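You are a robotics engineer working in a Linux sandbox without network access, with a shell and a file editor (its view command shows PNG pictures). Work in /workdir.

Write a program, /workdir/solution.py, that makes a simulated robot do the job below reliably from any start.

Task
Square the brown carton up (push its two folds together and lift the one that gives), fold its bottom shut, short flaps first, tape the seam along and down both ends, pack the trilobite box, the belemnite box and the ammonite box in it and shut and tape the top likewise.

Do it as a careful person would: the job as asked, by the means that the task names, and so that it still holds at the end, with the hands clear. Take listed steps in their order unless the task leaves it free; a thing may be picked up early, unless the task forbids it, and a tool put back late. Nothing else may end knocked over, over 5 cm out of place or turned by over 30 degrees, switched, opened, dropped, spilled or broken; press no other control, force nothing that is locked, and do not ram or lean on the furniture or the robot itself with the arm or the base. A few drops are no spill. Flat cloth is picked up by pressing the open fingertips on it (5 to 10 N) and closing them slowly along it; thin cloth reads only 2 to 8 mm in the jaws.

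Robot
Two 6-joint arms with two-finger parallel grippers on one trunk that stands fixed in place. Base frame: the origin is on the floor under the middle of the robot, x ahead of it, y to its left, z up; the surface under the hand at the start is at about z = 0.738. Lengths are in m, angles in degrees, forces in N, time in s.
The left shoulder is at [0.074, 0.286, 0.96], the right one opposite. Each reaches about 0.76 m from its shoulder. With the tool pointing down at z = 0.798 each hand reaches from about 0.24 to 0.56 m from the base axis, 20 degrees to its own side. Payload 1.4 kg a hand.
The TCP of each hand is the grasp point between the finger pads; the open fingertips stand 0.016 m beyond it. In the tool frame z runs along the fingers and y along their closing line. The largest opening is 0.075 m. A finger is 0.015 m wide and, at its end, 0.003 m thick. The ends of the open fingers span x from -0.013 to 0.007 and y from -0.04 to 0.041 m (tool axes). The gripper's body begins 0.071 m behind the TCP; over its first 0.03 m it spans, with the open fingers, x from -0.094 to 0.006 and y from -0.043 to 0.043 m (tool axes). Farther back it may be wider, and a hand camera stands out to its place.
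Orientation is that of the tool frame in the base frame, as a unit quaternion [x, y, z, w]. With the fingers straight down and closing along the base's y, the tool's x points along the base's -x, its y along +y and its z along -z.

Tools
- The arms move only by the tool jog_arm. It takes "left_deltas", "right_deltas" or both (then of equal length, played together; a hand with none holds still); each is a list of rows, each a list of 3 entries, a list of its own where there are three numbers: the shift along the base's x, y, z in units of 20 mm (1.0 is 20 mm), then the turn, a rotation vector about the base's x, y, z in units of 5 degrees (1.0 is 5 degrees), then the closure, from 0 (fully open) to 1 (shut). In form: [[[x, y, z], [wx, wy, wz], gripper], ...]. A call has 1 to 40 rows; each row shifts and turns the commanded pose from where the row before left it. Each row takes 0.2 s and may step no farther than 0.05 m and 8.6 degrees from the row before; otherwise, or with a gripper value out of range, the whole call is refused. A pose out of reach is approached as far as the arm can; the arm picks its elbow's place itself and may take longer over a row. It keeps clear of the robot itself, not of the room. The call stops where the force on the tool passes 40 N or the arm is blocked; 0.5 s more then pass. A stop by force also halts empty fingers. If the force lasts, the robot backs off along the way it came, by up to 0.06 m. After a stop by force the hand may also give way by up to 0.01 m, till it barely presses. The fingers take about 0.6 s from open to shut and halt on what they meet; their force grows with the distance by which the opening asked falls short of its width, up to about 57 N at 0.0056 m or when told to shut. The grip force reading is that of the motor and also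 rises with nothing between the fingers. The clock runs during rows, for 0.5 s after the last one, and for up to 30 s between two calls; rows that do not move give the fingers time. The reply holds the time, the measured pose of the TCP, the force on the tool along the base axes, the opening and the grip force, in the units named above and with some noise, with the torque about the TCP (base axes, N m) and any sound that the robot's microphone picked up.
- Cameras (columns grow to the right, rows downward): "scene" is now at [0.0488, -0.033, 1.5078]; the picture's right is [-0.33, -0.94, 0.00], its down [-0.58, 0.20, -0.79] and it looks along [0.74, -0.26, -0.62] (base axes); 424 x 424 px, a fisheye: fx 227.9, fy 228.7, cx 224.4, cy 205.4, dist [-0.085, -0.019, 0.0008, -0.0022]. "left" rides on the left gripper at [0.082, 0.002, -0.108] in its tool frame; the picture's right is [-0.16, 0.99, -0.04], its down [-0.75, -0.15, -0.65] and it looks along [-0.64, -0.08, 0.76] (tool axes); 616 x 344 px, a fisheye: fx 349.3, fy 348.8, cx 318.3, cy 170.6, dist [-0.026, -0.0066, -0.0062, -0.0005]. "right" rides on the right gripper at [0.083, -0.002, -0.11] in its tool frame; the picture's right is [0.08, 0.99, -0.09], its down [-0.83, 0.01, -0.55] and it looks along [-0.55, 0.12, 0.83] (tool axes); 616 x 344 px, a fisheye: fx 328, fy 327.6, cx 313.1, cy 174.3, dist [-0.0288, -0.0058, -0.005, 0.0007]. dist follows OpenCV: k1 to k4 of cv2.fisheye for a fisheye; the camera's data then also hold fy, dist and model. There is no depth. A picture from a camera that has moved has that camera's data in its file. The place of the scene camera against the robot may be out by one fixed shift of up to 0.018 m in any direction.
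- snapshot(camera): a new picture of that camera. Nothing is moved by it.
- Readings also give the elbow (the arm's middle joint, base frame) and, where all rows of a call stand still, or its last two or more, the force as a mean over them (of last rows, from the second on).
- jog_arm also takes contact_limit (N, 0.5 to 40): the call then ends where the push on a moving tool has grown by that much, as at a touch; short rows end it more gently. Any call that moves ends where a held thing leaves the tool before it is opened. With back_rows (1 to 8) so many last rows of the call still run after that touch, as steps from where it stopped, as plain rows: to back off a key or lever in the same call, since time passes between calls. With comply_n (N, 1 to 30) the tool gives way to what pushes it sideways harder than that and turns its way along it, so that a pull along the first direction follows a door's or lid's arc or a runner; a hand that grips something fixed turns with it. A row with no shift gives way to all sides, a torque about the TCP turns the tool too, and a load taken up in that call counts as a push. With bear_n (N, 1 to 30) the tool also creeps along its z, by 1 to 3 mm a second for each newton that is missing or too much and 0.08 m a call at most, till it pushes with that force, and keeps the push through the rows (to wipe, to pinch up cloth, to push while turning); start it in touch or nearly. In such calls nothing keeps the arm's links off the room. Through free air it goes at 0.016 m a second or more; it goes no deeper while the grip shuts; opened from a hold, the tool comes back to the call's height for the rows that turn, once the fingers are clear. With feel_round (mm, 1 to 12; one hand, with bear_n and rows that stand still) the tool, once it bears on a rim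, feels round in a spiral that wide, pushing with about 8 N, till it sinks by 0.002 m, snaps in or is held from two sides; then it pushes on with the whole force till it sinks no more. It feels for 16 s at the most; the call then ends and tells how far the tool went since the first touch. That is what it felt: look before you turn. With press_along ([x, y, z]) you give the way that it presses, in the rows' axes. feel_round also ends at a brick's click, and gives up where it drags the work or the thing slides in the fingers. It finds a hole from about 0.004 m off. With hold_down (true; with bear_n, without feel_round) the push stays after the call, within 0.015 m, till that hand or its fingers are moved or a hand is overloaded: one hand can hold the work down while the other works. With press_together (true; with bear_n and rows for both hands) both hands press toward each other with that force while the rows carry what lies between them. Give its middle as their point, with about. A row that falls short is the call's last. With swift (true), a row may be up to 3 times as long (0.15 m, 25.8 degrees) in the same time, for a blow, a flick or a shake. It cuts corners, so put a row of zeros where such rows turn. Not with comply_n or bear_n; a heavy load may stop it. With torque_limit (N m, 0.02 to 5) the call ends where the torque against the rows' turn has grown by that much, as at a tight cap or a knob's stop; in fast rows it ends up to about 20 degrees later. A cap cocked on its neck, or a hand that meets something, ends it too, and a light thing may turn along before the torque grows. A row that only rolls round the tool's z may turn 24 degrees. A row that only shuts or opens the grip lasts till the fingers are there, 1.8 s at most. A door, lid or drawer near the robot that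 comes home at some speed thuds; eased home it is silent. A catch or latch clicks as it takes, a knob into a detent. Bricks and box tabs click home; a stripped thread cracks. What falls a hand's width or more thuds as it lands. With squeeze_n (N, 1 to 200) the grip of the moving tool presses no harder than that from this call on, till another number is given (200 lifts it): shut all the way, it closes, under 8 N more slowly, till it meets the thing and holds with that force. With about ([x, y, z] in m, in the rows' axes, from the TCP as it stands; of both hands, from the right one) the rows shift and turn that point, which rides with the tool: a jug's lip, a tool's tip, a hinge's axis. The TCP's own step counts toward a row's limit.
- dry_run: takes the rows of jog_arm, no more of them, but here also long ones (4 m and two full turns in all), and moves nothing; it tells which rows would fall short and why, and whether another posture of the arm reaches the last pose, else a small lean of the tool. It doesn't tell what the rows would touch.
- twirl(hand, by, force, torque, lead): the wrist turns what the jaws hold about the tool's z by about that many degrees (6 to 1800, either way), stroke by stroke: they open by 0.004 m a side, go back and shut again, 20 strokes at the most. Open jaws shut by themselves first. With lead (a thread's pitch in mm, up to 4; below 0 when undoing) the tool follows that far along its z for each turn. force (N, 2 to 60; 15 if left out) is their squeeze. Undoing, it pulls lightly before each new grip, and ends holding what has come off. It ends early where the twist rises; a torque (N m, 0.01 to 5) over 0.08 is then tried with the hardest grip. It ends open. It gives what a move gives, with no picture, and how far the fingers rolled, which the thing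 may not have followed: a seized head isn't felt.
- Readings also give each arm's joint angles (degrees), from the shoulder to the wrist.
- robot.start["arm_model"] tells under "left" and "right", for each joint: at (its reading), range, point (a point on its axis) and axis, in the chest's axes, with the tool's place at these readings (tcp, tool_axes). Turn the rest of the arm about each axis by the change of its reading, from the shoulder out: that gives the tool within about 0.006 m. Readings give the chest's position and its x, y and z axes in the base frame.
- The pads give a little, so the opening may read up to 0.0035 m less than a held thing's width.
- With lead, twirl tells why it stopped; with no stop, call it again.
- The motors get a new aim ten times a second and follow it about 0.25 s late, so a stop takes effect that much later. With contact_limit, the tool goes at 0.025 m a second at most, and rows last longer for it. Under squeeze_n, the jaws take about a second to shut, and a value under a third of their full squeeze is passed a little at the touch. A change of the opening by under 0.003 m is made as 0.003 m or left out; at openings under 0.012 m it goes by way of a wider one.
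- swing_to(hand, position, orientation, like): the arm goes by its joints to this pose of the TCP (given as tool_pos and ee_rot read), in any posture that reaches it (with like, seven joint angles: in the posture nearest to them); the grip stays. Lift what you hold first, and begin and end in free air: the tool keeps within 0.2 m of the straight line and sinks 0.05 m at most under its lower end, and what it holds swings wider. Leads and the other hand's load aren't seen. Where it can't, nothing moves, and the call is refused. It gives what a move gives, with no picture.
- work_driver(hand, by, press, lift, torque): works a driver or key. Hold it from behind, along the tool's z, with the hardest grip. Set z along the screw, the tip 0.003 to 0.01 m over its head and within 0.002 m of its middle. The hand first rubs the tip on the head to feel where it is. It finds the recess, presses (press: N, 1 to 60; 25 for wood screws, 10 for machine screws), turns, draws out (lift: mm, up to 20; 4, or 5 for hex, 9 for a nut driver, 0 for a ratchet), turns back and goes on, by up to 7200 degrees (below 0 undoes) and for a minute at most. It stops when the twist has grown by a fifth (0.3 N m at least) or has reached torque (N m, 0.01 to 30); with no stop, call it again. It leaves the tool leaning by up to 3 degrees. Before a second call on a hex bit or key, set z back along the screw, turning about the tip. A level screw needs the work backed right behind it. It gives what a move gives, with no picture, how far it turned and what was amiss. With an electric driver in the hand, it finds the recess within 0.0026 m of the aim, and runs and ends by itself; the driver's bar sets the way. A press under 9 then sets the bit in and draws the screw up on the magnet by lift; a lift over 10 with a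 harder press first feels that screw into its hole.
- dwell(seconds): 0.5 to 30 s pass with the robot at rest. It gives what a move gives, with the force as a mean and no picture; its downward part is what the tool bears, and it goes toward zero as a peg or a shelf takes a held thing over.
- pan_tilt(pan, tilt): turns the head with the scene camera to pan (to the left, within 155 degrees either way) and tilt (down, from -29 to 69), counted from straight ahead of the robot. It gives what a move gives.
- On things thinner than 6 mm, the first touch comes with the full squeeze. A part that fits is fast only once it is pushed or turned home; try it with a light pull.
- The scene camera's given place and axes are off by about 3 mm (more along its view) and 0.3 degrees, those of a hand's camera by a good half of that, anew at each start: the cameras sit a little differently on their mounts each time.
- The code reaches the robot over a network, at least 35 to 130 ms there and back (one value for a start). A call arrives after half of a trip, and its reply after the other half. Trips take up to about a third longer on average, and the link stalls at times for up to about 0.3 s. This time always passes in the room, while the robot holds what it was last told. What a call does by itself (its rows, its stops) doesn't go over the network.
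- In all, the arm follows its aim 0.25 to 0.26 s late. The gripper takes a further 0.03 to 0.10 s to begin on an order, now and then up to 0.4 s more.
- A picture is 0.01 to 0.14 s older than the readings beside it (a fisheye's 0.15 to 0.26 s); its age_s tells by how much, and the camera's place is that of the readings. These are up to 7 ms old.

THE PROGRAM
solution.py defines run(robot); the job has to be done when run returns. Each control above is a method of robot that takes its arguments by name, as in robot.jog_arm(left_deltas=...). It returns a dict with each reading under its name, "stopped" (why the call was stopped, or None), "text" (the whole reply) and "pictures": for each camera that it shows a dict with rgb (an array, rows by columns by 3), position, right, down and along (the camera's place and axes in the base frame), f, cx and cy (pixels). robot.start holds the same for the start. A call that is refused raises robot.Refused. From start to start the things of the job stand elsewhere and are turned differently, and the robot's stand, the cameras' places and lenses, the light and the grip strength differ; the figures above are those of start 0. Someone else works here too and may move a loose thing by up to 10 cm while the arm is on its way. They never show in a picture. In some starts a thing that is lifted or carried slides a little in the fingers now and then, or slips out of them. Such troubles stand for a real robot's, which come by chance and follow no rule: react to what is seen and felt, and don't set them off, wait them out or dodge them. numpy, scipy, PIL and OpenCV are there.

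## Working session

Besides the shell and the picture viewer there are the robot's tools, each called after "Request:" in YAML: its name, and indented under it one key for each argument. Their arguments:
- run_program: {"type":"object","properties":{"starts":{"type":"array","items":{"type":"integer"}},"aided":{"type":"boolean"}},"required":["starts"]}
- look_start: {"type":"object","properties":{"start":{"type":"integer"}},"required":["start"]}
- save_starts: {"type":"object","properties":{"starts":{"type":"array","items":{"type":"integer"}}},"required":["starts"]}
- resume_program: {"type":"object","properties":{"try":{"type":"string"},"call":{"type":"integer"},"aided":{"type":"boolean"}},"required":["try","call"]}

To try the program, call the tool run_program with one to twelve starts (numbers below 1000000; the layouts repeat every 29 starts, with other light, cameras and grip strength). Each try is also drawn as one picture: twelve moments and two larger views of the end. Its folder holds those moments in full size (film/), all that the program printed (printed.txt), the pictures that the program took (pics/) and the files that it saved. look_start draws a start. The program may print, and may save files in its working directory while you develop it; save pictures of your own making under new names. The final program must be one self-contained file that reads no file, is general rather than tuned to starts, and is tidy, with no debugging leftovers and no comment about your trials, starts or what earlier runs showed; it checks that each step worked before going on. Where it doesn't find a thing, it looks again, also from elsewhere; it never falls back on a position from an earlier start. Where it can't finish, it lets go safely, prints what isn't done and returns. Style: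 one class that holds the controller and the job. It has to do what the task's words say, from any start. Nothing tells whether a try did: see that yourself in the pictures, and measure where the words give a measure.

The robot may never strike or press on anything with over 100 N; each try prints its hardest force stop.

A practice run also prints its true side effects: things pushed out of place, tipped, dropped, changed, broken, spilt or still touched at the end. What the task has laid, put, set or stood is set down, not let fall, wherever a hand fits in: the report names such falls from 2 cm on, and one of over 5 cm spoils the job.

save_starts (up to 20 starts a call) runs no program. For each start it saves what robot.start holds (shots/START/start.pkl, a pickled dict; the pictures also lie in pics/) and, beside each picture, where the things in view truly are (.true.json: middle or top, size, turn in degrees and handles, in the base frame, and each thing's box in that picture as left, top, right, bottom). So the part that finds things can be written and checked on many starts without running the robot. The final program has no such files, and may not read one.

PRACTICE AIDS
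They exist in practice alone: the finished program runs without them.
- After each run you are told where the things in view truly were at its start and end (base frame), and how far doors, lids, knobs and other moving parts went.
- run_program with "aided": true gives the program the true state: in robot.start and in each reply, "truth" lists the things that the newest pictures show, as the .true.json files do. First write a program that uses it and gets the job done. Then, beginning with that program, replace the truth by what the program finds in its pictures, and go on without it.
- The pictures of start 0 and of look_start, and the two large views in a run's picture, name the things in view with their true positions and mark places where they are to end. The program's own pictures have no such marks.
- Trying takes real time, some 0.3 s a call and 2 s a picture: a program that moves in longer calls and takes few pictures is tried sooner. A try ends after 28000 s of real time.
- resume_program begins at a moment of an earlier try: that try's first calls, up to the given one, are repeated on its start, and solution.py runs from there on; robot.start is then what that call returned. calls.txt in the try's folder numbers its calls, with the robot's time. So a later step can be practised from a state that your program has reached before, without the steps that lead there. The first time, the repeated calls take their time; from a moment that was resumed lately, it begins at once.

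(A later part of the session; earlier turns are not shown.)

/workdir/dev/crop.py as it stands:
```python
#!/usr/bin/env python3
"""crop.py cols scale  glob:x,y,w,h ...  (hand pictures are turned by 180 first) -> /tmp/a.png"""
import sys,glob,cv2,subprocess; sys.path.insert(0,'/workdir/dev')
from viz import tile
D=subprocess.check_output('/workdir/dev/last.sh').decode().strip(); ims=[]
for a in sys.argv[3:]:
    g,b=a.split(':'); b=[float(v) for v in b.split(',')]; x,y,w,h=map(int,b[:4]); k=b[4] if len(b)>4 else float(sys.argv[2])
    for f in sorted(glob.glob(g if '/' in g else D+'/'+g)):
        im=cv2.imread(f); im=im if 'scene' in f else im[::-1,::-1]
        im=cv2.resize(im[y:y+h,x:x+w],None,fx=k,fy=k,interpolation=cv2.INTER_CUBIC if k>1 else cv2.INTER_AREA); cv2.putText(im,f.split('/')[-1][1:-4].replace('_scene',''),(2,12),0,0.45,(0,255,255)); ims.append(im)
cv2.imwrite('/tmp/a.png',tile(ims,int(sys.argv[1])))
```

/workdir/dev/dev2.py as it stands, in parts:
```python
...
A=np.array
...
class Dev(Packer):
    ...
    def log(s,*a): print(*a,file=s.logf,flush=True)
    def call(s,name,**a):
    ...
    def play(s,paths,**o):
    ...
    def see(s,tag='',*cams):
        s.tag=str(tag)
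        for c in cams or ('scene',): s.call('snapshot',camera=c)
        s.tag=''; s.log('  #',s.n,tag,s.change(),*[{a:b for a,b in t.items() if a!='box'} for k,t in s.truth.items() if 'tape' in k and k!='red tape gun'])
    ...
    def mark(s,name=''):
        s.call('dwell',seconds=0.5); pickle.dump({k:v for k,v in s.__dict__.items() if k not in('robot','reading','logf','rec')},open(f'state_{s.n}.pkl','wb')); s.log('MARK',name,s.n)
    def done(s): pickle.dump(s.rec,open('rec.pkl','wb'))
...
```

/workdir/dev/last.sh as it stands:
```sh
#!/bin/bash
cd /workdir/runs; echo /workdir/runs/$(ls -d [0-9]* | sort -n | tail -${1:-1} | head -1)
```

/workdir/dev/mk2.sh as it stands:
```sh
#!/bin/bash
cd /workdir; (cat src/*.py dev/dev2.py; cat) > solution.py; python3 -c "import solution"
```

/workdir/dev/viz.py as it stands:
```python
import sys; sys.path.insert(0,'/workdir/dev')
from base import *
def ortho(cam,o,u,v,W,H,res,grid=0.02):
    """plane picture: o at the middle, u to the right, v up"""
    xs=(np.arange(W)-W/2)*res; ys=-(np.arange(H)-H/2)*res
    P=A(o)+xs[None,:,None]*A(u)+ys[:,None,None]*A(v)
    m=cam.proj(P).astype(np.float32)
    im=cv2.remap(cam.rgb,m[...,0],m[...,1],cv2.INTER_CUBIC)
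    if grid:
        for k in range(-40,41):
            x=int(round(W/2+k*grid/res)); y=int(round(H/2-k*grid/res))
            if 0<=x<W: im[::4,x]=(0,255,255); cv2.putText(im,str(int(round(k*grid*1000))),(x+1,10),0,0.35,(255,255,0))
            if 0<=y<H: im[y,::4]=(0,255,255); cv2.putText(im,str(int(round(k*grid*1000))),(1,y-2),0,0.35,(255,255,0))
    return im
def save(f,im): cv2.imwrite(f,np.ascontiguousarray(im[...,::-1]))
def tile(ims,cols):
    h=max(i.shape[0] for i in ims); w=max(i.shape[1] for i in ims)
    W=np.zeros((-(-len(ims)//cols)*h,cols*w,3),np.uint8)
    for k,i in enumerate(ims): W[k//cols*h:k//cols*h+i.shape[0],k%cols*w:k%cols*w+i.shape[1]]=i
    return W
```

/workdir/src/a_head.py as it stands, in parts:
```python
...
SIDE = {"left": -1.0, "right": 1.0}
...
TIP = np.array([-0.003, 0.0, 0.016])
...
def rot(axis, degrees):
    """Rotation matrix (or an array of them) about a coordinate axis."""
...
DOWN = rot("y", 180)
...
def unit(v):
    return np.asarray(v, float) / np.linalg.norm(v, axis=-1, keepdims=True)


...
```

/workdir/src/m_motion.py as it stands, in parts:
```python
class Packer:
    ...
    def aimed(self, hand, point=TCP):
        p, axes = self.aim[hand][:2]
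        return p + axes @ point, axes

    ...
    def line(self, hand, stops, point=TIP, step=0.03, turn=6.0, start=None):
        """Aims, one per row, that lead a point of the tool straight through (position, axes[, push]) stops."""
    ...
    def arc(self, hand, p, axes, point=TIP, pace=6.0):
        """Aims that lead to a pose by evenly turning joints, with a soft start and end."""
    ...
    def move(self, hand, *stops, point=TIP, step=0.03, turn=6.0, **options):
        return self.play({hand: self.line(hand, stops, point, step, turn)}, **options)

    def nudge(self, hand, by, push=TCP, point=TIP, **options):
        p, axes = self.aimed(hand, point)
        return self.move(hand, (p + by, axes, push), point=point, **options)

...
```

Request:
resume_program:
  try: "024_start17"
  call: 12
  aided: true

```text
start 17: the program ran to its end; ended at 21 s after 11 calls; force stops 0; side effects: loan is still touched; loan right is still touched; loan left is still touched; picture: runs/027_start17/film.png
truly, at the start (base frame, m): brown carton middle [0.4, -0.171, 0.749], turned -100.0 degrees; trilobite box middle [0.297, 0.035, 0.773], turned 91.0 degrees; brown carton inside top [0.361, -0.163, 0.821], turned -100.0 degrees; belemnite box middle [0.461, 0.043, 0.773], turned -99.0 degrees; ammonite box middle [0.377, 0.035, 0.773], turned 169.0 degrees; brown carton front bottom flap middle [0.32, -0.156, 0.749], turned to 0.0 degrees (shut 90.0, open 0.0); brown carton left bottom flap middle [0.329, -0.127, 0.755], turned to 0.0 degrees (shut 90.0, open 0.0); brown carton back bottom flap middle [0.295, -0.294, 0.758], turned to 0.0 degrees (shut 90.0, open 0.0); brown carton left wall middle [0.405, -0.141, 0.755], turned to 2.0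 degrees (shut 90.0, open 0.0); brown carton back wall middle [0.375, -0.308, 0.758], turned to 178.0 degrees (shut 90.0, open 0.0); brown carton front top flap middle [0.48, -0.185, 0.749], turned to 0.0 degrees (shut 90.0, open 0.0); brown carton left top flap middle [0.481, -0.155, 0.755], turned to 0.0 degrees (shut 90.0, open 0.0); brown carton back top flap middle [0.455, -0.323, 0.758], turned to 0.0 degrees (shut 90.0, open 0.0); loan board middle [0.377, 0.035, 0.753], turned 90.0 degrees; carton leaflet middle [0.721, -0.25, 0.88], turned -82.0 degrees; red tape gun middle [0.407, -0.552, 0.776], turned -6.0 degrees
truly, at the end (base frame, m): brown carton middle [0.399, -0.165, 0.749], turned -101.0 degrees; trilobite box middle [0.297, 0.035, 0.773], turned 91.0 degrees; brown carton inside top [0.36, -0.158, 0.821], turned -101.0 degrees; belemnite box middle [0.461, 0.043, 0.773], turned -99.0 degrees; ammonite box middle [0.377, 0.035, 0.773], turned 169.0 degrees; brown carton left wall middle [0.405, -0.134, 0.767], turned to 11.6 degrees (shut 90.0, open 0.0); brown carton right wall middle [0.366, -0.331, 0.763], turned to 11.6 degrees (shut 90.0, open 0.0); loan board middle [0.377, 0.035, 0.753], turned 90.0 degrees; brown carton left bottom flap middle [0.329, -0.119, 0.767], turned to -0.0 degrees (shut 90.0, open 0.0); brown carton back wall middle [0.372, -0.3, 0.781], turned to 168.3 degrees (shut 90.0, open 0.0); brown carton right bottom flap middle [0.29, -0.316, 0.763], turned to -0.0 degrees (shut 90.0, open 0.0); brown carton left top flap middle [0.481, -0.149, 0.767], turned to -0.0 degrees (shut 90.0, open 0.0); brown carton back bottom flap middle [0.292, -0.284, 0.781], turned to -0.0 degrees (shut 90.0, open 0.0); brown carton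 front bottom flap middle [0.319, -0.149, 0.749], turned to 0.0 degrees (shut 90.0, open 0.0); brown carton back top flap middle [0.452, -0.316, 0.781], turned to -0.0 degrees (shut 90.0, open 0.0); red tape gun middle [0.407, -0.552, 0.776], turned -6.0 degrees
truly, parts that move: brown carton front bottom flap turns from 90 (shut) to 0 (open) degrees: 0 at the start, 0 to 0 on the way, 0 at the end; brown carton left bottom flap turns from 90 (shut) to 0 (open) degrees: 0 at the start, 0 to 0 on the way, -0 at the end; brown carton back bottom flap turns from 90 (shut) to 0 (open) degrees: 0 at the start, 0 to 0 on the way, -0 at the end; brown carton left wall turns from 90 (shut) to 0 (open) degrees: 2 at the start, 2 to 11.6 on the way, 11.6 at the end; brown carton back wall turns from 90 (shut) to 0 (open) degrees: 178 at the start, 168.3 to 178 on the way, 168.3 at the end; brown carton front top flap turns from 90 (shut) to 0 (open) degrees: 0 at the start, 0 to 0 on the way, 0 at the end; brown carton left top flap turns from 90 (shut) to 0 (open) degrees: 0 at the start, 0 to 0 on the way, -0 at the end; brown carton back top flap turns from 90 (shut) to 0 (open) degrees: 0 at the start, 0 to 0 on the way, -0 at the end
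```

```bash
cd /workdir; dev/lg '!|STOP|reach|lw='
```

```text
! 0.003 0.008 12 2.0 1 [-3,-5,6] [-5,9,-1]
20 t20 l [414,-80,758] e[-4,-7,8] F[0,25,-1] w0 | r [348,-393,778] e[-10,14,3] F[-4,-23,1] w0  NEAR {'l:belemnite box': 1} C=[399,-165,749,-101,0] lw=11
! 0.003 0.008 22 11.3 0 [-4,-7,8] [-10,14,3]
  # 22 end  lw=12
```

```bash
cd /workdir
dev/lg; python3 dev/crop.py 4 1.2 'v*:190,110,240,200'
```

```text
13 t15 l [424,-64,758] e[5,1,8] F[-3,0,0] w0 | r [357,-414,756] e[0,1,1] F[-4,2,1] w0  NEAR {'l:belemnite box': 0, 'r:red tape gun': 1}
14 t16 l [422,-68,757] e[3,-4,7] F[-5,2,1] w0 | r [356,-416,755] e[-1,0,0] F[-2,2,1] w0  NEAR {'l:belemnite box': 0, 'r:red tape gun': 3}
15 t16 l [421,-64,752] e[2,0,2] F[0,-1,4] w0 | r [357,-415,754] e[0,1,-1] F[-3,2,2] w0  NEAR {'l:belemnite box': 0, 'r:red tape gun': 3}
16 t17 l [416,-75,755] e[-1,-3,5] F[-4,10,2] w0 | r [354,-401,755] e[-4,6,0] F[1,-8,-2] w0  NEAR {'l:belemnite box': 0, 'r:red tape gun': 3} C=[400,-165,749,-100,0]
  # 18 touch 
19 t19 l [414,-77,756] e[-3,-5,6] F[1,15,3] w0 | r [353,-399,764] e[-5,9,-1] F[-2,-13,-1] w0  NEAR {'l:belemnite box': 1} C=[400,-165,752,-101,1]
! 0.003 0.008 12 2.0 1 [-3,-5,6] [-5,9,-1]
20 t20 l [414,-80,758] e[-4,-7,8] F[0,25,-1] w0 | r [348,-393,778] e[-10,14,3] F[-4,-23,1] w0  NEAR {'l:belemnite box': 1} C=[399,-165,749,-101,0] lw=11
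! 0.003 0.008 22 11.3 0 [-4,-7,8] [-10,14,3]
  # 22 end  lw=12
MARK  23
```

View /tmp/a.png

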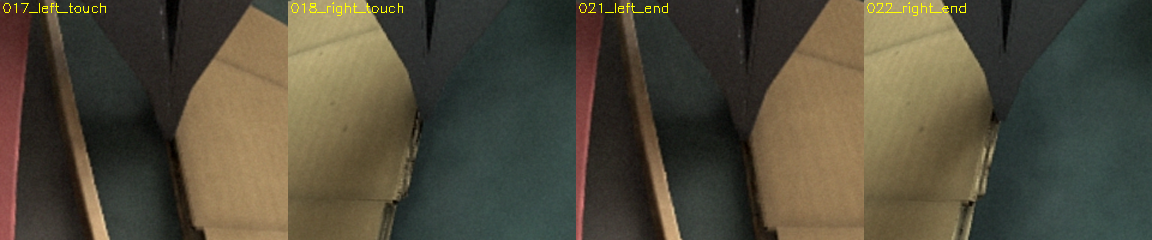

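```bash
cd /workdir; dev/mk2.sh <<'EOF'
def run(robot):
    d=Dev(robot,'027',23); l,r='left','right'; d.strict=False
    T=0.747; tl,tr=34,27
    W=lambda:d.truth['brown carton left wall']['now']
    C=d.truth['brown carton']; Rc=rot('z',C['yaw']+90); s=-Rc[:,1]; f=Rc[:,0]
    L=A(C['centre'])-0.1*s; L[2]=T+.004; B=L+.2*s
    RL=Rc@rot('x',-tl)@DOWN; RR=Rc@rot('x',tr)@DOWN
    u=lambda th:np.cos(np.radians(th))*s+np.sin(np.radians(th))*Z
    def go(ths,Fs,rad=.14):
        d.play({l:d.line(l,[(L,RL,F*s) for F in Fs]),r:d.line(r,[(B+rad*u(th),RR,-F*unit(B+.14*u(th)-L)) for th,F in zip(ths,Fs)])})
    go([13,16,19,22,25,28,31,35],[20,17,14,11,8,6,5,4]); d.see(35,'scene',r)
    d.nudge(r,.02*s,step=.005); d.see('rel35','scene',r); d.call('dwell',seconds=3); d.see('wait'); d.log('!',W())
    th=W(); d.move(r,(B+.152*u(th),RR),step=.01)
    ths=np.linspace(th,65,14); go(ths,np.linspace(10 if th<15 else 5,3,14)); d.see(65,'scene',r)
    d.nudge(r,.03*u(20),step=.005); d.see('rel65','scene',r); d.log('!',W())
    d.mark(); d.done()
EOF
```

```text
(no output)
```

Request:
resume_program:
  try: "027_start17"
  call: 23
  aided: true

```text
start 17: the program ran to its end; ended at 39 s after 16 calls; force stops 0; side effects: loan back is still touched; loan left is still touched; picture: runs/028_start17/film.png
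truly, at the start (base frame, m): brown carton middle [0.4, -0.171, 0.749], turned -100.0 degrees; trilobite box middle [0.297, 0.035, 0.773], turned 91.0 degrees; brown carton inside top [0.361, -0.163, 0.821], turned -100.0 degrees; belemnite box middle [0.461, 0.043, 0.773], turned -99.0 degrees; ammonite box middle [0.377, 0.035, 0.773], turned 169.0 degrees; brown carton front bottom flap middle [0.32, -0.156, 0.749], turned to 0.0 degrees (shut 90.0, open 0.0); brown carton left bottom flap middle [0.329, -0.127, 0.755], turned to 0.0 degrees (shut 90.0, open 0.0); brown carton back bottom flap middle [0.295, -0.294, 0.758], turned to 0.0 degrees (shut 90.0, open 0.0); brown carton left wall middle [0.405, -0.141, 0.755], turned to 2.0 degrees (shut 90.0, open 0.0); brown carton back wall middle [0.375, -0.308, 0.758], turned to 178.0 degrees (shut 90.0, open 0.0); brown carton front top flap middle [0.48, -0.185, 0.749], turned to 0.0 degrees (shut 90.0, open 0.0); brown carton left top flap middle [0.481, -0.155, 0.755], turned to 0.0 degrees (shut 90.0, open 0.0); brown carton back top flap middle [0.455, -0.323, 0.758], turned to 0.0 degrees (shut 90.0, open 0.0); loan board middle [0.377, 0.035, 0.753], turned 90.0 degrees; carton leaflet middle [0.721, -0.25, 0.88], turned -82.0 degrees; red tape gun middle [0.407, -0.552, 0.776], turned -6.0 degrees
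truly, at the end (base frame, m): brown carton middle [0.403, -0.159, 0.766], turned -101.0 degrees; trilobite box middle [0.297, 0.035, 0.773], turned 91.0 degrees; brown carton inside top [0.366, -0.14, 0.837], turned -101.0 degrees; belemnite box middle [0.461, 0.043, 0.773], turned -99.0 degrees; ammonite box middle [0.377, 0.035, 0.773], turned 169.0 degrees; brown carton left wall middle [0.412, -0.109, 0.803], turned to 35.9 degrees (shut 90.0, open 0.0); brown carton right wall middle [0.375, -0.305, 0.833], turned to 35.9 degrees (shut 90.0, open 0.0); loan board middle [0.377, 0.035, 0.753], turned 90.0 degrees; brown carton left bottom flap middle [0.336, -0.094, 0.802], turned to 0.0 degrees (shut 90.0, open 0.0); brown carton left top flap middle [0.488, -0.123, 0.803], turned to 0.0 degrees (shut 90.0, open 0.0); brown carton right bottom flap middle [0.299, -0.291, 0.833], turned to 0.0 degrees (shut 90.0, open 0.0); brown carton back wall middle [0.384, -0.255, 0.87], turned to 144.1 degrees (shut 90.0, open 0.0); brown carton back bottom flap middle [0.305, -0.24, 0.869], turned to 0.0 degrees (shut 90.0, open 0.0); brown carton front bottom flap middle [0.323, -0.144, 0.766], turned to 0.0 degrees (shut 90.0, open 0.0); brown carton back top flap middle [0.464, -0.27, 0.87], turned to 0.0 degrees (shut 90.0, open 0.0); red tape gun middle [0.407, -0.552, 0.776], turned -6.0 degrees
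truly, parts that move: brown carton front bottom flap turns from 90 (shut) to 0 (open) degrees: 0 at the start, 0 to 0 on the way, 0 at the end; brown carton left bottom flap turns from 90 (shut) to 0 (open) degrees: 0 at the start, 0 to 0 on the way, 0 at the end; brown carton back bottom flap turns from 90 (shut) to 0 (open) degrees: 0 at the start, 0 to 0 on the way, 0 at the end; brown carton left wall turns from 90 (shut) to 0 (open) degrees: 2 at the start, 2 to 58.3 on the way, 35.9 at the end; brown carton back wall turns from 90 (shut) to 0 (open) degrees: 178 at the start, 121.7 to 178 on the way, 144.1 at the end; brown carton front top flap turns from 90 (shut) to 0 (open) degrees: 0 at the start, 0 to 0 on the way, 0 at the end; brown carton left top flap turns from 90 (shut) to 0 (open) degrees: 0 at the start, 0 to 0 on the way, 0 at the end; brown carton back top flap turns from 90 (shut) to 0 (open) degrees: 0 at the start, 0 to 0 on the way, 0 at the end
```

```bash
cd /workdir; dev/lg | sed 's/NEAR {[^}]*}//'; python3 dev/crop.py 5 1.0 'v*scene*:90,60,260,220' 'v*right*:180,100,260,220'
```

```text
24 t24 l [416,-65,753] e[-2,1,2] F[-1,5,3] w0 | r [357,-379,829] e[-1,-3,-2] F[-2,-6,-2] w0   C=[400,-157,758,-100,5] lw=19
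  # 26 35 
27 t26 r [352,-396,832] e[-2,-1,0] F[-4,3,0] w0  C=[396,-165,749,-100,0] lw=2
  # 29 rel35 
  # 31 wait 
! 2.1
32 t32 r [347,-411,756] e[-4,1,-1] F[0,1,2] w0 
33 t36 l [421,-63,753] e[3,4,2] F[1,2,0] w0 | r [367,-323,875] e[-2,-2,-3] F[0,-4,-3] w0   C=[404,-156,750,-101,1] lw=58
  # 35 65 
36 t38 r [362,-353,885] e[-1,-4,-3] F[-3,2,-1] w0  C=[403,-159,766,-101,10] lw=36
  # 38 rel65 
! 35.9
MARK  39
```

View /tmp/a.png

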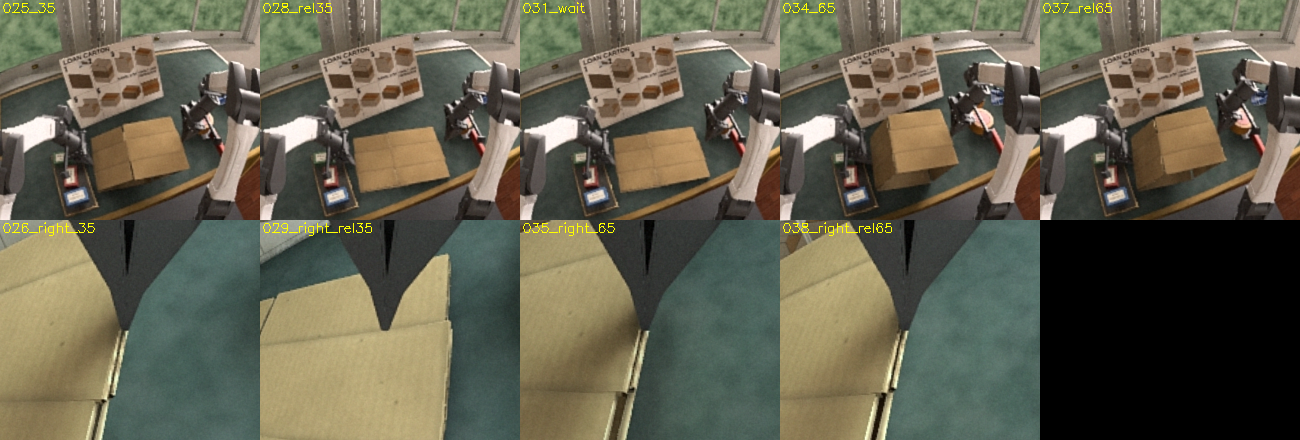

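```bash
cd /workdir; dev/mk2.sh <<'EOF'
def run(robot):
    d=Dev(robot,'028',39); l,r='left','right'; d.strict=False
    T=0.747; tl,tr=34,27
    W=lambda:d.truth['brown carton left wall']['now']
    Rc=rot('z',-101+90); s=-Rc[:,1]; f=Rc[:,0]
    L=d.aimed(l,TIP)[0]; B=L+.2*s
    RL=Rc@rot('x',-tl)@DOWN; RR=Rc@rot('x',tr)@DOWN
    u=lambda th:np.cos(np.radians(th))*s+np.sin(np.radians(th))*Z
    def go(ths,Fs,rad=.14):
        d.play({l:d.line(l,[(L,RL,F*s) for F in Fs]),r:d.line(r,[(B+rad*u(th),RR,-F*unit(B+.14*u(th)-L)) for th,F in zip(ths,Fs)])})
    go(np.arange(55,81,5),[4]*6); d.see(80,'scene',r)
    for th in (85,90,95,100,105):
        go([th-2.5,th],[4,4]); d.log('!',th,W(),d.truth['brown carton']['tilt'],d.reading.get('sound'))
        if W()>97: break
    d.see('sq','scene',r); d.mark()
    d.nudge(r,.03*u(10),step=.005); d.see('rel','scene',r); d.log('!',W())
    d.nudge(r,.03*u(0),step=.005); d.see('rel2','scene',r); d.log('!',W())
    d.call('dwell',seconds=5); d.see('wait'); d.log('!',W())
    d.mark(); d.done()
EOF
```

```text
(no output)
```

Request:
resume_program:
  try: "028_start17"
  call: 39
  aided: true

```text
start 17: the program ran to its end; ended at 57 s after 18 calls; force stops 0; side effects: loan left is still touched; picture: runs/029_start17/film.png
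truly, at the start (base frame, m): brown carton middle [0.4, -0.171, 0.749], turned -100.0 degrees; trilobite box middle [0.297, 0.035, 0.773], turned 91.0 degrees; brown carton inside top [0.361, -0.163, 0.821], turned -100.0 degrees; belemnite box middle [0.461, 0.043, 0.773], turned -99.0 degrees; ammonite box middle [0.377, 0.035, 0.773], turned 169.0 degrees; brown carton front bottom flap middle [0.32, -0.156, 0.749], turned to 0.0 degrees (shut 90.0, open 0.0); brown carton left bottom flap middle [0.329, -0.127, 0.755], turned to 0.0 degrees (shut 90.0, open 0.0); brown carton back bottom flap middle [0.295, -0.294, 0.758], turned to 0.0 degrees (shut 90.0, open 0.0); brown carton left wall middle [0.405, -0.141, 0.755], turned to 2.0 degrees (shut 90.0, open 0.0); brown carton back wall middle [0.375, -0.308, 0.758], turned to 178.0 degrees (shut 90.0, open 0.0); brown carton front top flap middle [0.48, -0.185, 0.749], turned to 0.0 degrees (shut 90.0, open 0.0); brown carton left top flap middle [0.481, -0.155, 0.755], turned to 0.0 degrees (shut 90.0, open 0.0); brown carton back top flap middle [0.455, -0.323, 0.758], turned to 0.0 degrees (shut 90.0, open 0.0); loan board middle [0.377, 0.035, 0.753], turned 90.0 degrees; carton leaflet middle [0.721, -0.25, 0.88], turned -82.0 degrees; red tape gun middle [0.407, -0.552, 0.776], turned -6.0 degrees
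truly, at the end (base frame, m): brown carton middle [0.396, -0.18, 0.752], turned -100.0 degrees; trilobite box middle [0.297, 0.035, 0.773], turned 91.0 degrees; brown carton inside top [0.356, -0.176, 0.824], turned -100.0 degrees; belemnite box middle [0.461, 0.043, 0.773], turned -99.0 degrees; ammonite box middle [0.377, 0.035, 0.773], turned 169.0 degrees; brown carton back wall middle [0.378, -0.279, 0.854], turned to 134.0 degrees (shut 90.0, open 0.0); brown carton left wall middle [0.404, -0.13, 0.807], turned to 46.0 degrees (shut 90.0, open 0.0); brown carton back bottom flap middle [0.298, -0.265, 0.854], turned to 0.0 degrees (shut 90.0, open 0.0); brown carton left bottom flap middle [0.328, -0.117, 0.807], turned to 0.0 degrees (shut 90.0, open 0.0); brown carton left top flap middle [0.481, -0.144, 0.807], turned to 1.4 degrees (shut 90.0, open 0.0); brown carton right wall middle [0.369, -0.33, 0.799], turned to 46.0 degrees (shut 90.0, open 0.0); brown carton back top flap middle [0.458, -0.293, 0.854], turned to 0.0 degrees (shut 90.0, open 0.0); loan board middle [0.377, 0.035, 0.753], turned 90.0 degrees; brown carton right bottom flap middle [0.293, -0.316, 0.799], turned to 0.0 degrees (shut 90.0, open 0.0); brown carton right top flap middle [0.446, -0.343, 0.799], turned to 0.0 degrees (shut 90.0, open 0.0); brown carton front bottom flap middle [0.315, -0.166, 0.752], turned to 0.0 degrees (shut 90.0, open 0.0)
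truly, parts that move: brown carton front bottom flap turns from 90 (shut) to 0 (open) degrees: 0 at the start, 0 to 0 on the way, 0 at the end; brown carton left bottom flap turns from 90 (shut) to 0 (open) degrees: 0 at the start, 0 to 0 on the way, 0 at the end; brown carton back bottom flap turns from 90 (shut) to 0 (open) degrees: 0 at the start, 0 to 0 on the way, 0 at the end; brown carton left wall turns from 90 (shut) to 0 (open) degrees: 2 at the start, 2 to 100.6 on the way, 46 at the end; brown carton back wall turns from 90 (shut) to 0 (open) degrees: 178 at the start, 79.4 to 178 on the way, 134 at the end; brown carton front top flap turns from 90 (shut) to 0 (open) degrees: 0 at the start, 0 to 0 on the way, 0 at the end; brown carton left top flap turns from 90 (shut) to 0 (open) degrees: 0 at the start, 0 to 4.7 on the way, 1.4 at the end; brown carton back top flap turns from 90 (shut) to 0 (open) degrees: 0 at the start, 0 to 0 on the way, 0 at the end
```

```bash
cd /workdir; dev/lg | sed 's/NEAR {[^}]*}//'; python3 dev/crop.py 5 1.0 'v*scene*:90,60,260,220' 'v*right*:180,100,260,220'
```

```text
40 t41 l [416,-74,755] e[-2,-7,4] F[0,3,0] w0 | r [371,-280,891] e[-4,7,3] F[2,-4,3] w0   C=[398,-166,750,-101,1] lw=84
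  # 42 80 
43 t42 l [416,-74,755] e[-2,-7,4] F[-1,3,-1] w0 | r [373,-266,893] e[-4,9,2] F[2,-4,3] w0   C=[398,-167,751,-101,1] lw=90
! 85 89.5 1 None
44 t44 l [416,-76,756] e[-2,-9,5] F[0,3,1] w0 | r [376,-255,893] e[-4,8,2] F[3,-3,2] w0   C=[398,-169,751,-101,1] lw=96
! 90 95.5 1 None
45 t44 l [416,-79,756] e[-2,-12,5] F[1,3,-1] w0 | r [379,-247,892] e[-3,4,1] F[2,-4,3] w0   C=[398,-172,752,-102,2] lw=100 ltf=4
! 95 100.2 2 None
  # 47 sq 
MARK  48
49 t48 r [374,-283,894] e[-3,-3,-2] F[0,0,-2] w0  C=[397,-177,753,-100,2] lw=89 ltf=1
  # 51 rel 
! 89.3
52 t50 r [369,-312,893] e[-2,-2,-3] F[-4,3,-1] w0  C=[396,-180,752,-100,2] lw=48
  # 54 rel2  lw=46
! 46.0
  # 56 wait 
! 46.0
MARK  57
```

View /tmp/a.png

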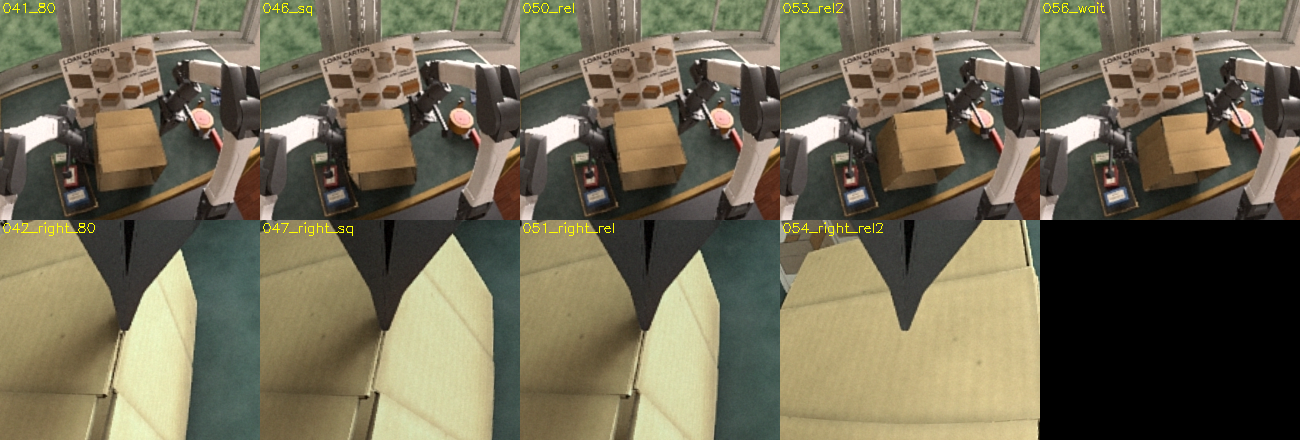

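```bash
cd /workdir
dev/mk2.sh <<'EOF'
def run(robot):
    d=Dev(robot,'029',48); l,r='left','right'; d.strict=False
    T=0.747; tl,tr=34,27
    W=lambda:d.truth['brown carton left wall']['now']
    C=d.truth['brown carton']; Rc=rot('z',C['yaw']+90); s=-Rc[:,1]; f=Rc[:,0]
    L=A(C['centre'])-0.1*s; L[2]=T+.004; B=L+.2*s
    RL=Rc@rot('x',-tl)@DOWN; RR=Rc@rot('x',tr)@DOWN
    u=lambda th:np.cos(np.radians(th))*s+np.sin(np.radians(th))*Z
    d.move(r,(B+.14*u(95),RR,-4*u(95)-1*s))
    d.nudge(l,-.015*s+.004*Z,step=.005); d.nudge(l,-.1*s+.14*Z); d.see('free')
    ths=np.arange(100,131,5); d.move(r,*[(B+.14*u(th),Rc@rot('x',tr-(th-95)*.6)@DOWN,-4*u(th)+.6*u(th+90)) for th in ths]); d.see('over','scene',r); d.mark()
    ths=np.arange(125,85,-5); RR=d.aimed(r)[1]; d.move(r,*[(B+.14*u(th),RR,-3*u(th)) for th in ths]); d.see('back')
    d.nudge(r,.03*u(70),step=.005); d.see('rel'); d.call('dwell',seconds=5); d.see('wait'); d.log('!',W())
    d.mark(); d.done()
EOF
```

```text
(no output)
```

Request:
resume_program:
  try: "029_start17"
  call: 48
  aided: true

```text
start 17: the program ran to its end; ended at 64 s after 15 calls; force stops 0; side effects: none; picture: runs/030_start17/film.png
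truly, at the start (base frame, m): brown carton middle [0.4, -0.171, 0.749], turned -100.0 degrees; trilobite box middle [0.297, 0.035, 0.773], turned 91.0 degrees; brown carton inside top [0.361, -0.163, 0.821], turned -100.0 degrees; belemnite box middle [0.461, 0.043, 0.773], turned -99.0 degrees; ammonite box middle [0.377, 0.035, 0.773], turned 169.0 degrees; brown carton front bottom flap middle [0.32, -0.156, 0.749], turned to 0.0 degrees (shut 90.0, open 0.0); brown carton left bottom flap middle [0.329, -0.127, 0.755], turned to 0.0 degrees (shut 90.0, open 0.0); brown carton back bottom flap middle [0.295, -0.294, 0.758], turned to 0.0 degrees (shut 90.0, open 0.0); brown carton left wall middle [0.405, -0.141, 0.755], turned to 2.0 degrees (shut 90.0, open 0.0); brown carton back wall middle [0.375, -0.308, 0.758], turned to 178.0 degrees (shut 90.0, open 0.0); brown carton front top flap middle [0.48, -0.185, 0.749], turned to 0.0 degrees (shut 90.0, open 0.0); brown carton left top flap middle [0.481, -0.155, 0.755], turned to 0.0 degrees (shut 90.0, open 0.0); brown carton back top flap middle [0.455, -0.323, 0.758], turned to 0.0 degrees (shut 90.0, open 0.0); loan board middle [0.377, 0.035, 0.753], turned 90.0 degrees; carton leaflet middle [0.721, -0.25, 0.88], turned -82.0 degrees; red tape gun middle [0.407, -0.552, 0.776], turned -6.0 degrees
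truly, at the end (base frame, m): brown carton middle [0.397, -0.19, 0.749], turned -101.0 degrees; trilobite box middle [0.297, 0.035, 0.773], turned 91.0 degrees; brown carton inside top [0.358, -0.182, 0.821], turned -101.0 degrees; belemnite box middle [0.461, 0.043, 0.773], turned -99.0 degrees; ammonite box middle [0.377, 0.035, 0.773], turned 169.0 degrees; brown carton back wall middle [0.392, -0.215, 0.89], turned to 100.8 degrees (shut 90.0, open 0.0); brown carton back bottom flap middle [0.312, -0.199, 0.89], turned to 0.0 degrees (shut 90.0, open 0.0); brown carton right wall middle [0.374, -0.302, 0.82], turned to 79.2 degrees (shut 90.0, open 0.0); brown carton back top flap middle [0.472, -0.231, 0.89], turned to 0.0 degrees (shut 90.0, open 0.0); brown carton right bottom flap middle [0.299, -0.287, 0.819], turned to 0.0 degrees (shut 90.0, open 0.0); brown carton right top flap middle [0.45, -0.318, 0.819], turned to 0.0 degrees (shut 90.0, open 0.0); loan board middle [0.377, 0.035, 0.753], turned 90.0 degrees; brown carton left wall middle [0.415, -0.103, 0.82], turned to 79.2 degrees (shut 90.0, open 0.0); brown carton left bottom flap middle [0.339, -0.087, 0.82], turned to 0.0 degrees (shut 90.0, open 0.0); brown carton left top flap middle [0.491, -0.119, 0.82], turned to 1.4 degrees (shut 90.0, open 0.0); brown carton front bottom flap middle [0.318, -0.174, 0.749], turned to 0.0 degrees (shut 90.0, open 0.0)
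truly, parts that move: brown carton front bottom flap turns from 90 (shut) to 0 (open) degrees: 0 at the start, 0 to 0 on the way, 0 at the end; brown carton left bottom flap turns from 90 (shut) to 0 (open) degrees: 0 at the start, 0 to 0 on the way, 0 at the end; brown carton back bottom flap turns from 90 (shut) to 0 (open) degrees: 0 at the start, 0 to 0 on the way, 0 at the end; brown carton left wall turns from 90 (shut) to 0 (open) degrees: 2 at the start, 2 to 133.9 on the way, 79.2 at the end; brown carton back wall turns from 90 (shut) to 0 (open) degrees: 178 at the start, 46.1 to 178 on the way, 100.8 at the end; brown carton front top flap turns from 90 (shut) to 0 (open) degrees: 0 at the start, 0 to 0 on the way, 0 at the end; brown carton left top flap turns from 90 (shut) to 0 (open) degrees: 0 at the start, 0 to 4.7 on the way, 1.4 at the end; brown carton back top flap turns from 90 (shut) to 0 (open) degrees: 0 at the start, 0 to 0 on the way, 0 at the end
```

```bash
cd /workdir; dev/lg | sed 's/NEAR {[^}]*}//'; python3 dev/crop.py 5 1.0 'v*scene*:90,60,260,220'
```

```text
49 t47 r [378,-257,891] e[-3,1,1] F[3,0,5] w0  lw=98 ltf=1
50 t48 l [422,-54,752] e[0,-2,-3] F[6,-4,0] w0  C=[398,-172,749,-102,0] lw=96
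51 t50 l [447,48,894] e[5,2,-1] F[0,0,-2] w0  C=[399,-172,749,-102,0]
  # 52 free 
53 t52 r [392,-183,856] e[-5,-1,-3] F[-3,0,2] w0  C=[398,-177,749,-102,0] lw=133
  # 55 over  C=[397,-182,749,-102,0] lw=134
MARK  56
57 t56 r [378,-268,891] e[0,2,0] F[4,1,4] w0  C=[397,-190,749,-101,0] lw=100
  # 58 back 
59 t58 r [375,-278,918] e[-1,2,-2] F[0,1,-2] w0  lw=79
  # 60 rel 
  # 62 wait 
! 79.2
MARK  63
```

View /tmp/a.png

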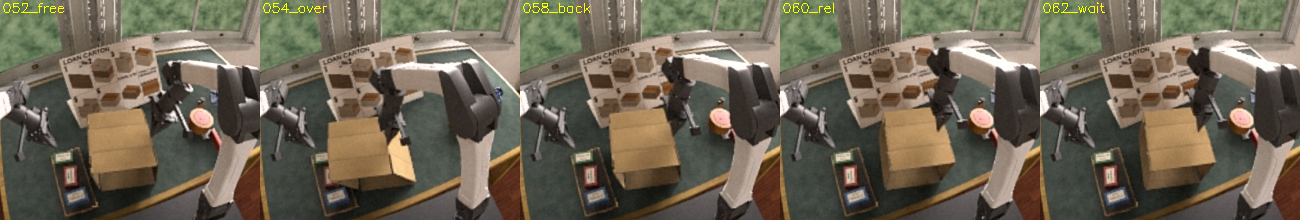

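```bash
cd /workdir
dev/mk2.sh <<'EOF'
def run(robot):
    d=Dev(robot,'030',56); l,r='left','right'; d.strict=False
    T=0.747
    W=lambda:d.truth['brown carton left wall']['now']
    C=d.truth['brown carton']; Rc=rot('z',C['yaw']+90); s=-Rc[:,1]; f=Rc[:,0]
    B=A(C['centre'])+0.1*s; B[2]=T+.004
    u=lambda th:np.cos(np.radians(th))*s+np.sin(np.radians(th))*Z
    RR=d.aimed(r)[1]
    d.move(r,*[(B+.14*u(th),RR,-2.5*Z+.8*s) for th in (137,140,143,146)]); d.see('over')
    B=A(d.truth['brown carton']['centre'])+0.1*s; B[2]=T+.004
    d.move(r,*[(B+.14*u(th),RR,-1.5*Z) for th in range(140,95,-8)]); d.nudge(r,.04*Z,step=.01); d.see('rel'); d.log('!',W()); d.mark()
    C=d.truth['brown carton']; Rc=rot('z',C['yaw']+90); s=-Rc[:,1]; f=Rc[:,0]
    M=A(C['centre'])+.072*Z-.028*f
    def R(h,pitch): return Rc@rot('y',pitch)@rot('z',-SIDE[h]*-20)@rot('x',SIDE[h]*35)@DOWN
    def both(M,gap,F,pitch=0,step=.01): d.play({h:d.line(h,[(M+SIDE[h]*(.1035+gap)*s,R(h,pitch),-SIDE[h]*F*s)],step=step) for h in SIDE})
    d.play({h:d.arc(h,M+SIDE[h]*.125*s+.13*Z,R(h,-20)) for h in SIDE})
    both(M,.015,0,-20,.02); both(M,0,3.5,-20); d.see('grip'); d.mark()
    both(M+.06*Z,0,3.5,-20); d.see('60')
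    both(M+.12*Z,0,3.5,-20); d.see('120')
    both(M+.12*Z,0,3.5,15); d.see('pitch')
    both(M+.12*Z,0,2,15); d.see('2N')
    d.mark(); d.done()
EOF
python3 dev/fake.py 030 56
```

```text
! 133.8
72 t52 l [366,-74,844] w0 q[33,74,28,85,44,1] MARGIN-26 | r [374,-269,927] w0 q[-12,34,81,85,54,-24] MARGIN-6
```

Request:
resume_program:
  try: "030_start17"
  call: 56
  aided: true

```text
start 17: the program ran to its end; ended at 74 s after 20 calls; force stops 0; side effects: loan left is still touched; loan right bottom is still touched; picture: runs/031_start17/film.png
truly, at the start (base frame, m): brown carton middle [0.4, -0.171, 0.749], turned -100.0 degrees; trilobite box middle [0.297, 0.035, 0.773], turned 91.0 degrees; brown carton inside top [0.361, -0.163, 0.821], turned -100.0 degrees; belemnite box middle [0.461, 0.043, 0.773], turned -99.0 degrees; ammonite box middle [0.377, 0.035, 0.773], turned 169.0 degrees; brown carton front bottom flap middle [0.32, -0.156, 0.749], turned to 0.0 degrees (shut 90.0, open 0.0); brown carton left bottom flap middle [0.329, -0.127, 0.755], turned to 0.0 degrees (shut 90.0, open 0.0); brown carton back bottom flap middle [0.295, -0.294, 0.758], turned to 0.0 degrees (shut 90.0, open 0.0); brown carton left wall middle [0.405, -0.141, 0.755], turned to 2.0 degrees (shut 90.0, open 0.0); brown carton back wall middle [0.375, -0.308, 0.758], turned to 178.0 degrees (shut 90.0, open 0.0); brown carton front top flap middle [0.48, -0.185, 0.749], turned to 0.0 degrees (shut 90.0, open 0.0); brown carton left top flap middle [0.481, -0.155, 0.755], turned to 0.0 degrees (shut 90.0, open 0.0); brown carton back top flap middle [0.455, -0.323, 0.758], turned to 0.0 degrees (shut 90.0, open 0.0); loan board middle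 [0.377, 0.035, 0.753], turned 90.0 degrees; carton leaflet middle [0.721, -0.25, 0.88], turned -82.0 degrees; red tape gun middle [0.407, -0.552, 0.776], turned -6.0 degrees
truly, at the end (base frame, m): brown carton middle [0.333, -0.159, 0.864], turned -98.0 degrees; trilobite box middle [0.297, 0.035, 0.773], turned 91.0 degrees; brown carton inside top [0.393, -0.165, 0.92], turned -98.0 degrees; belemnite box middle [0.461, 0.043, 0.773], turned -99.0 degrees; ammonite box middle [0.377, 0.035, 0.773], turned 169.0 degrees; brown carton right bottom flap middle [0.369, -0.271, 0.96], turned to 1.5 degrees (shut 90.0, open 0.0); brown carton left wall middle [0.414, -0.076, 0.877], turned to 82.4 degrees (shut 90.0, open 0.0); brown carton right wall middle [0.387, -0.278, 0.885], turned to 82.4 degrees (shut 90.0, open 0.0); brown carton left top flap middle [0.432, -0.082, 0.802], turned to 1.3 degrees (shut 90.0, open 0.0); brown carton left bottom flap middle [0.396, -0.071, 0.953], turned to 0.3 degrees (shut 90.0, open 0.0); brown carton right top flap middle [0.404, -0.283, 0.81], turned to 0.0 degrees (shut 90.0, open 0.0); brown carton back bottom flap middle [0.449, -0.189, 0.978], turned to 0.0 degrees (shut 90.0, open 0.0); loan board middle [0.377, 0.035, 0.753], turned 90.0 degrees; brown carton front top flap middle [0.353, -0.165, 0.785], turned to 2.3 degrees (shut 90.0, open 0.0); brown carton back wall middle [0.468, -0.195, 0.899], turned to 97.6 degrees (shut 90.0, open 0.0); brown carton front bottom flap middle [0.314, -0.153, 0.943], turned to 0.0 degrees (shut 90.0, open 0.0)
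truly, parts that move: brown carton front bottom flap turns from 90 (shut) to 0 (open) degrees: 0 at the start, 0 to 0 on the way, 0 at the end; brown carton left bottom flap turns from 90 (shut) to 0 (open) degrees: 0 at the start, 0 to 0.3 on the way, 0.3 at the end; brown carton back bottom flap turns from 90 (shut) to 0 (open) degrees: 0 at the start, 0 to 0 on the way, 0 at the end; brown carton left wall turns from 90 (shut) to 0 (open) degrees: 2 at the start, 2 to 135 on the way, 82.4 at the end; brown carton back wall turns from 90 (shut) to 0 (open) degrees: 178 at the start, 45 to 178 on the way, 97.6 at the end; brown carton front top flap turns from 90 (shut) to 0 (open) degrees: 0 at the start, 0 to 2.9 on the way, 2.3 at the end; brown carton left top flap turns from 90 (shut) to 0 (open) degrees: 0 at the start, 0 to 4.7 on the way, 1.3 at the end; brown carton back top flap turns from 90 (shut) to 0 (open) degrees: 0 at the start, 0 to 0 on the way, 0 at the end
```

```bash
cd /workdir; dev/lg | sed 's/NEAR {[^}]*}//'; python3 dev/crop.py 4 1.0 'v*scene*:90,60,260,220'
```

```text
57 t55 r [392,-181,850] e[-9,-14,21] F[-2,-4,20] w0  lw=135
  # 58 over 
59 t57 r [381,-253,889] e[0,3,0] F[4,1,2] w0  C=[398,-183,749,-101,0] lw=103
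60 t58 r [381,-254,929] e[-1,2,0] F[0,-2,-2] w0  C=[398,-183,749,-102,0] lw=85
  # 61 rel 
! 85.1
MARK  62
63 t61 l [396,-58,948] e[0,-3,-3] F[3,-2,1] w0 | r [343,-300,951] e[-1,-1,0] F[4,-1,1] w0 
64 t63 l [391,-60,820] e[-4,1,-1] F[-1,0,2] w0 | r [338,-291,820] e[-8,2,-1] F[-2,-2,1] w0 
65 t64 l [392,-80,826] e[0,-4,5] F[-5,9,0] w0 | r [345,-277,824] e[-4,1,3] F[2,-7,-1] w0  C=[400,-182,750,-102,0] lw=89
  # 66 grip 
MARK  67
68 t67 l [386,-76,873] e[-7,0,-8] F[0,4,-3] w0 | r [351,-276,883] e[1,3,2] F[-1,-4,-2] w0  C=[374,-172,796,-99,20] lw=83
  # 69 60  C=[373,-172,796,-99,20]
70 t69 l [387,-76,929] e[-6,0,-12] F[-3,6,-2] w0 | r [351,-276,944] e[2,3,3] F[0,-4,-1] w0  C=[338,-166,863,-99,48] lw=82 ftf=1
  # 71 120  C=[337,-165,863,-99,48]
72 t71 l [371,-70,852] e[-21,6,-89] F[-2,2,1] w0 MARGIN-25 | r [375,-277,924] e[26,1,-17] F[-4,0,-2] w0 MARGIN-6  C=[333,-160,864,-97,75] ftf=3 rbf=2
  # 73 pitch 
74 t72 l [373,-67,849] e[-19,8,-92] F[1,0,2] w0 MARGIN-25 | r [375,-280,927] e[26,-1,-14] F[-4,2,-1] w0 MARGIN-6  C=[333,-159,864,-97,76] ftf=2
  # 75 2N  C=[333,-159,864,-98,76]
MARK  76
```

View /tmp/a.png

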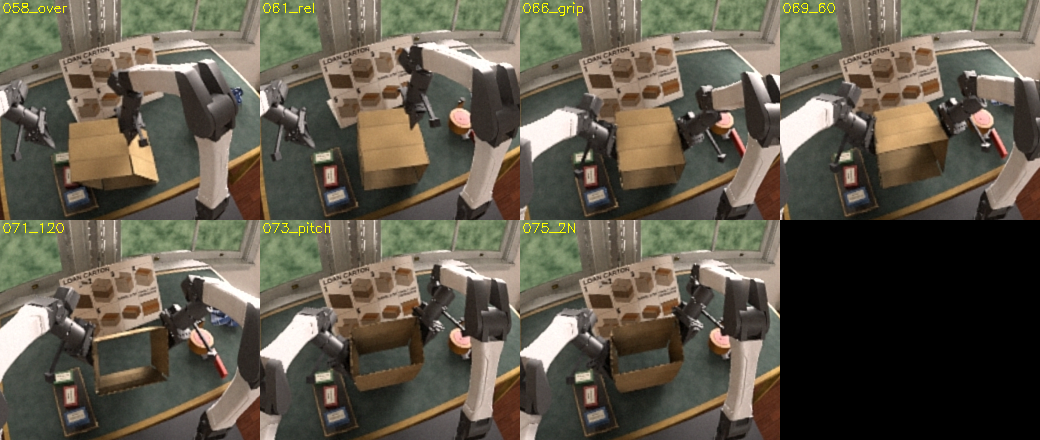

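```bash
cd /workdir
dev/mk2.sh <<'EOF'
def run(robot):
    d=Dev(robot,'031',62); l,r='left','right'; d.strict=False
    T=0.747
    C=d.truth['brown carton']; Rc=rot('z',C['yaw']+90); s=-Rc[:,1]; f=Rc[:,0]; y0=C['yaw']+90
    M=A(C['centre'])+.072*Z-.028*f+.004*s
    def both(M,yaw,gap,F,pitch=0,step=.01,lean=40):
        Rc=rot('z',yaw); s=-Rc[:,1]
        d.play({h:d.line(h,[(M+SIDE[h]*(.1035+gap)*s,Rc@rot('y',pitch)@rot('z',SIDE[h]*20)@rot('x',SIDE[h]*lean)@DOWN,-SIDE[h]*F*s+.4*Z*(F>0))],step=step,turn=4) for h in SIDE})
    d.play({h:d.arc(h,M+SIDE[h]*.125*s+.13*Z,Rc@rot('y',-35)@rot('z',SIDE[h]*20)@rot('x',SIDE[h]*40)@DOWN) for h in SIDE})
    both(M,y0,.02,0,-55,.02); both(M,y0,0,3,-55); d.see('grip')
    both(M+.1*Z+.04*X,y0,0,3,-55); d.see('100')
    M2=A([.45,-.2,T+.175])
    both(M2,0,0,3,-22); d.see('pitch')
    both(M2-.024*Z,0,0,3,-22,.004); d.see('down')
    both(M2-.024*Z,0,.03,0,-22,.005); d.see('free')
    d.mark(); d.done()
EOF
python3 dev/fake.py 031 62
```

```text
(no output)
```

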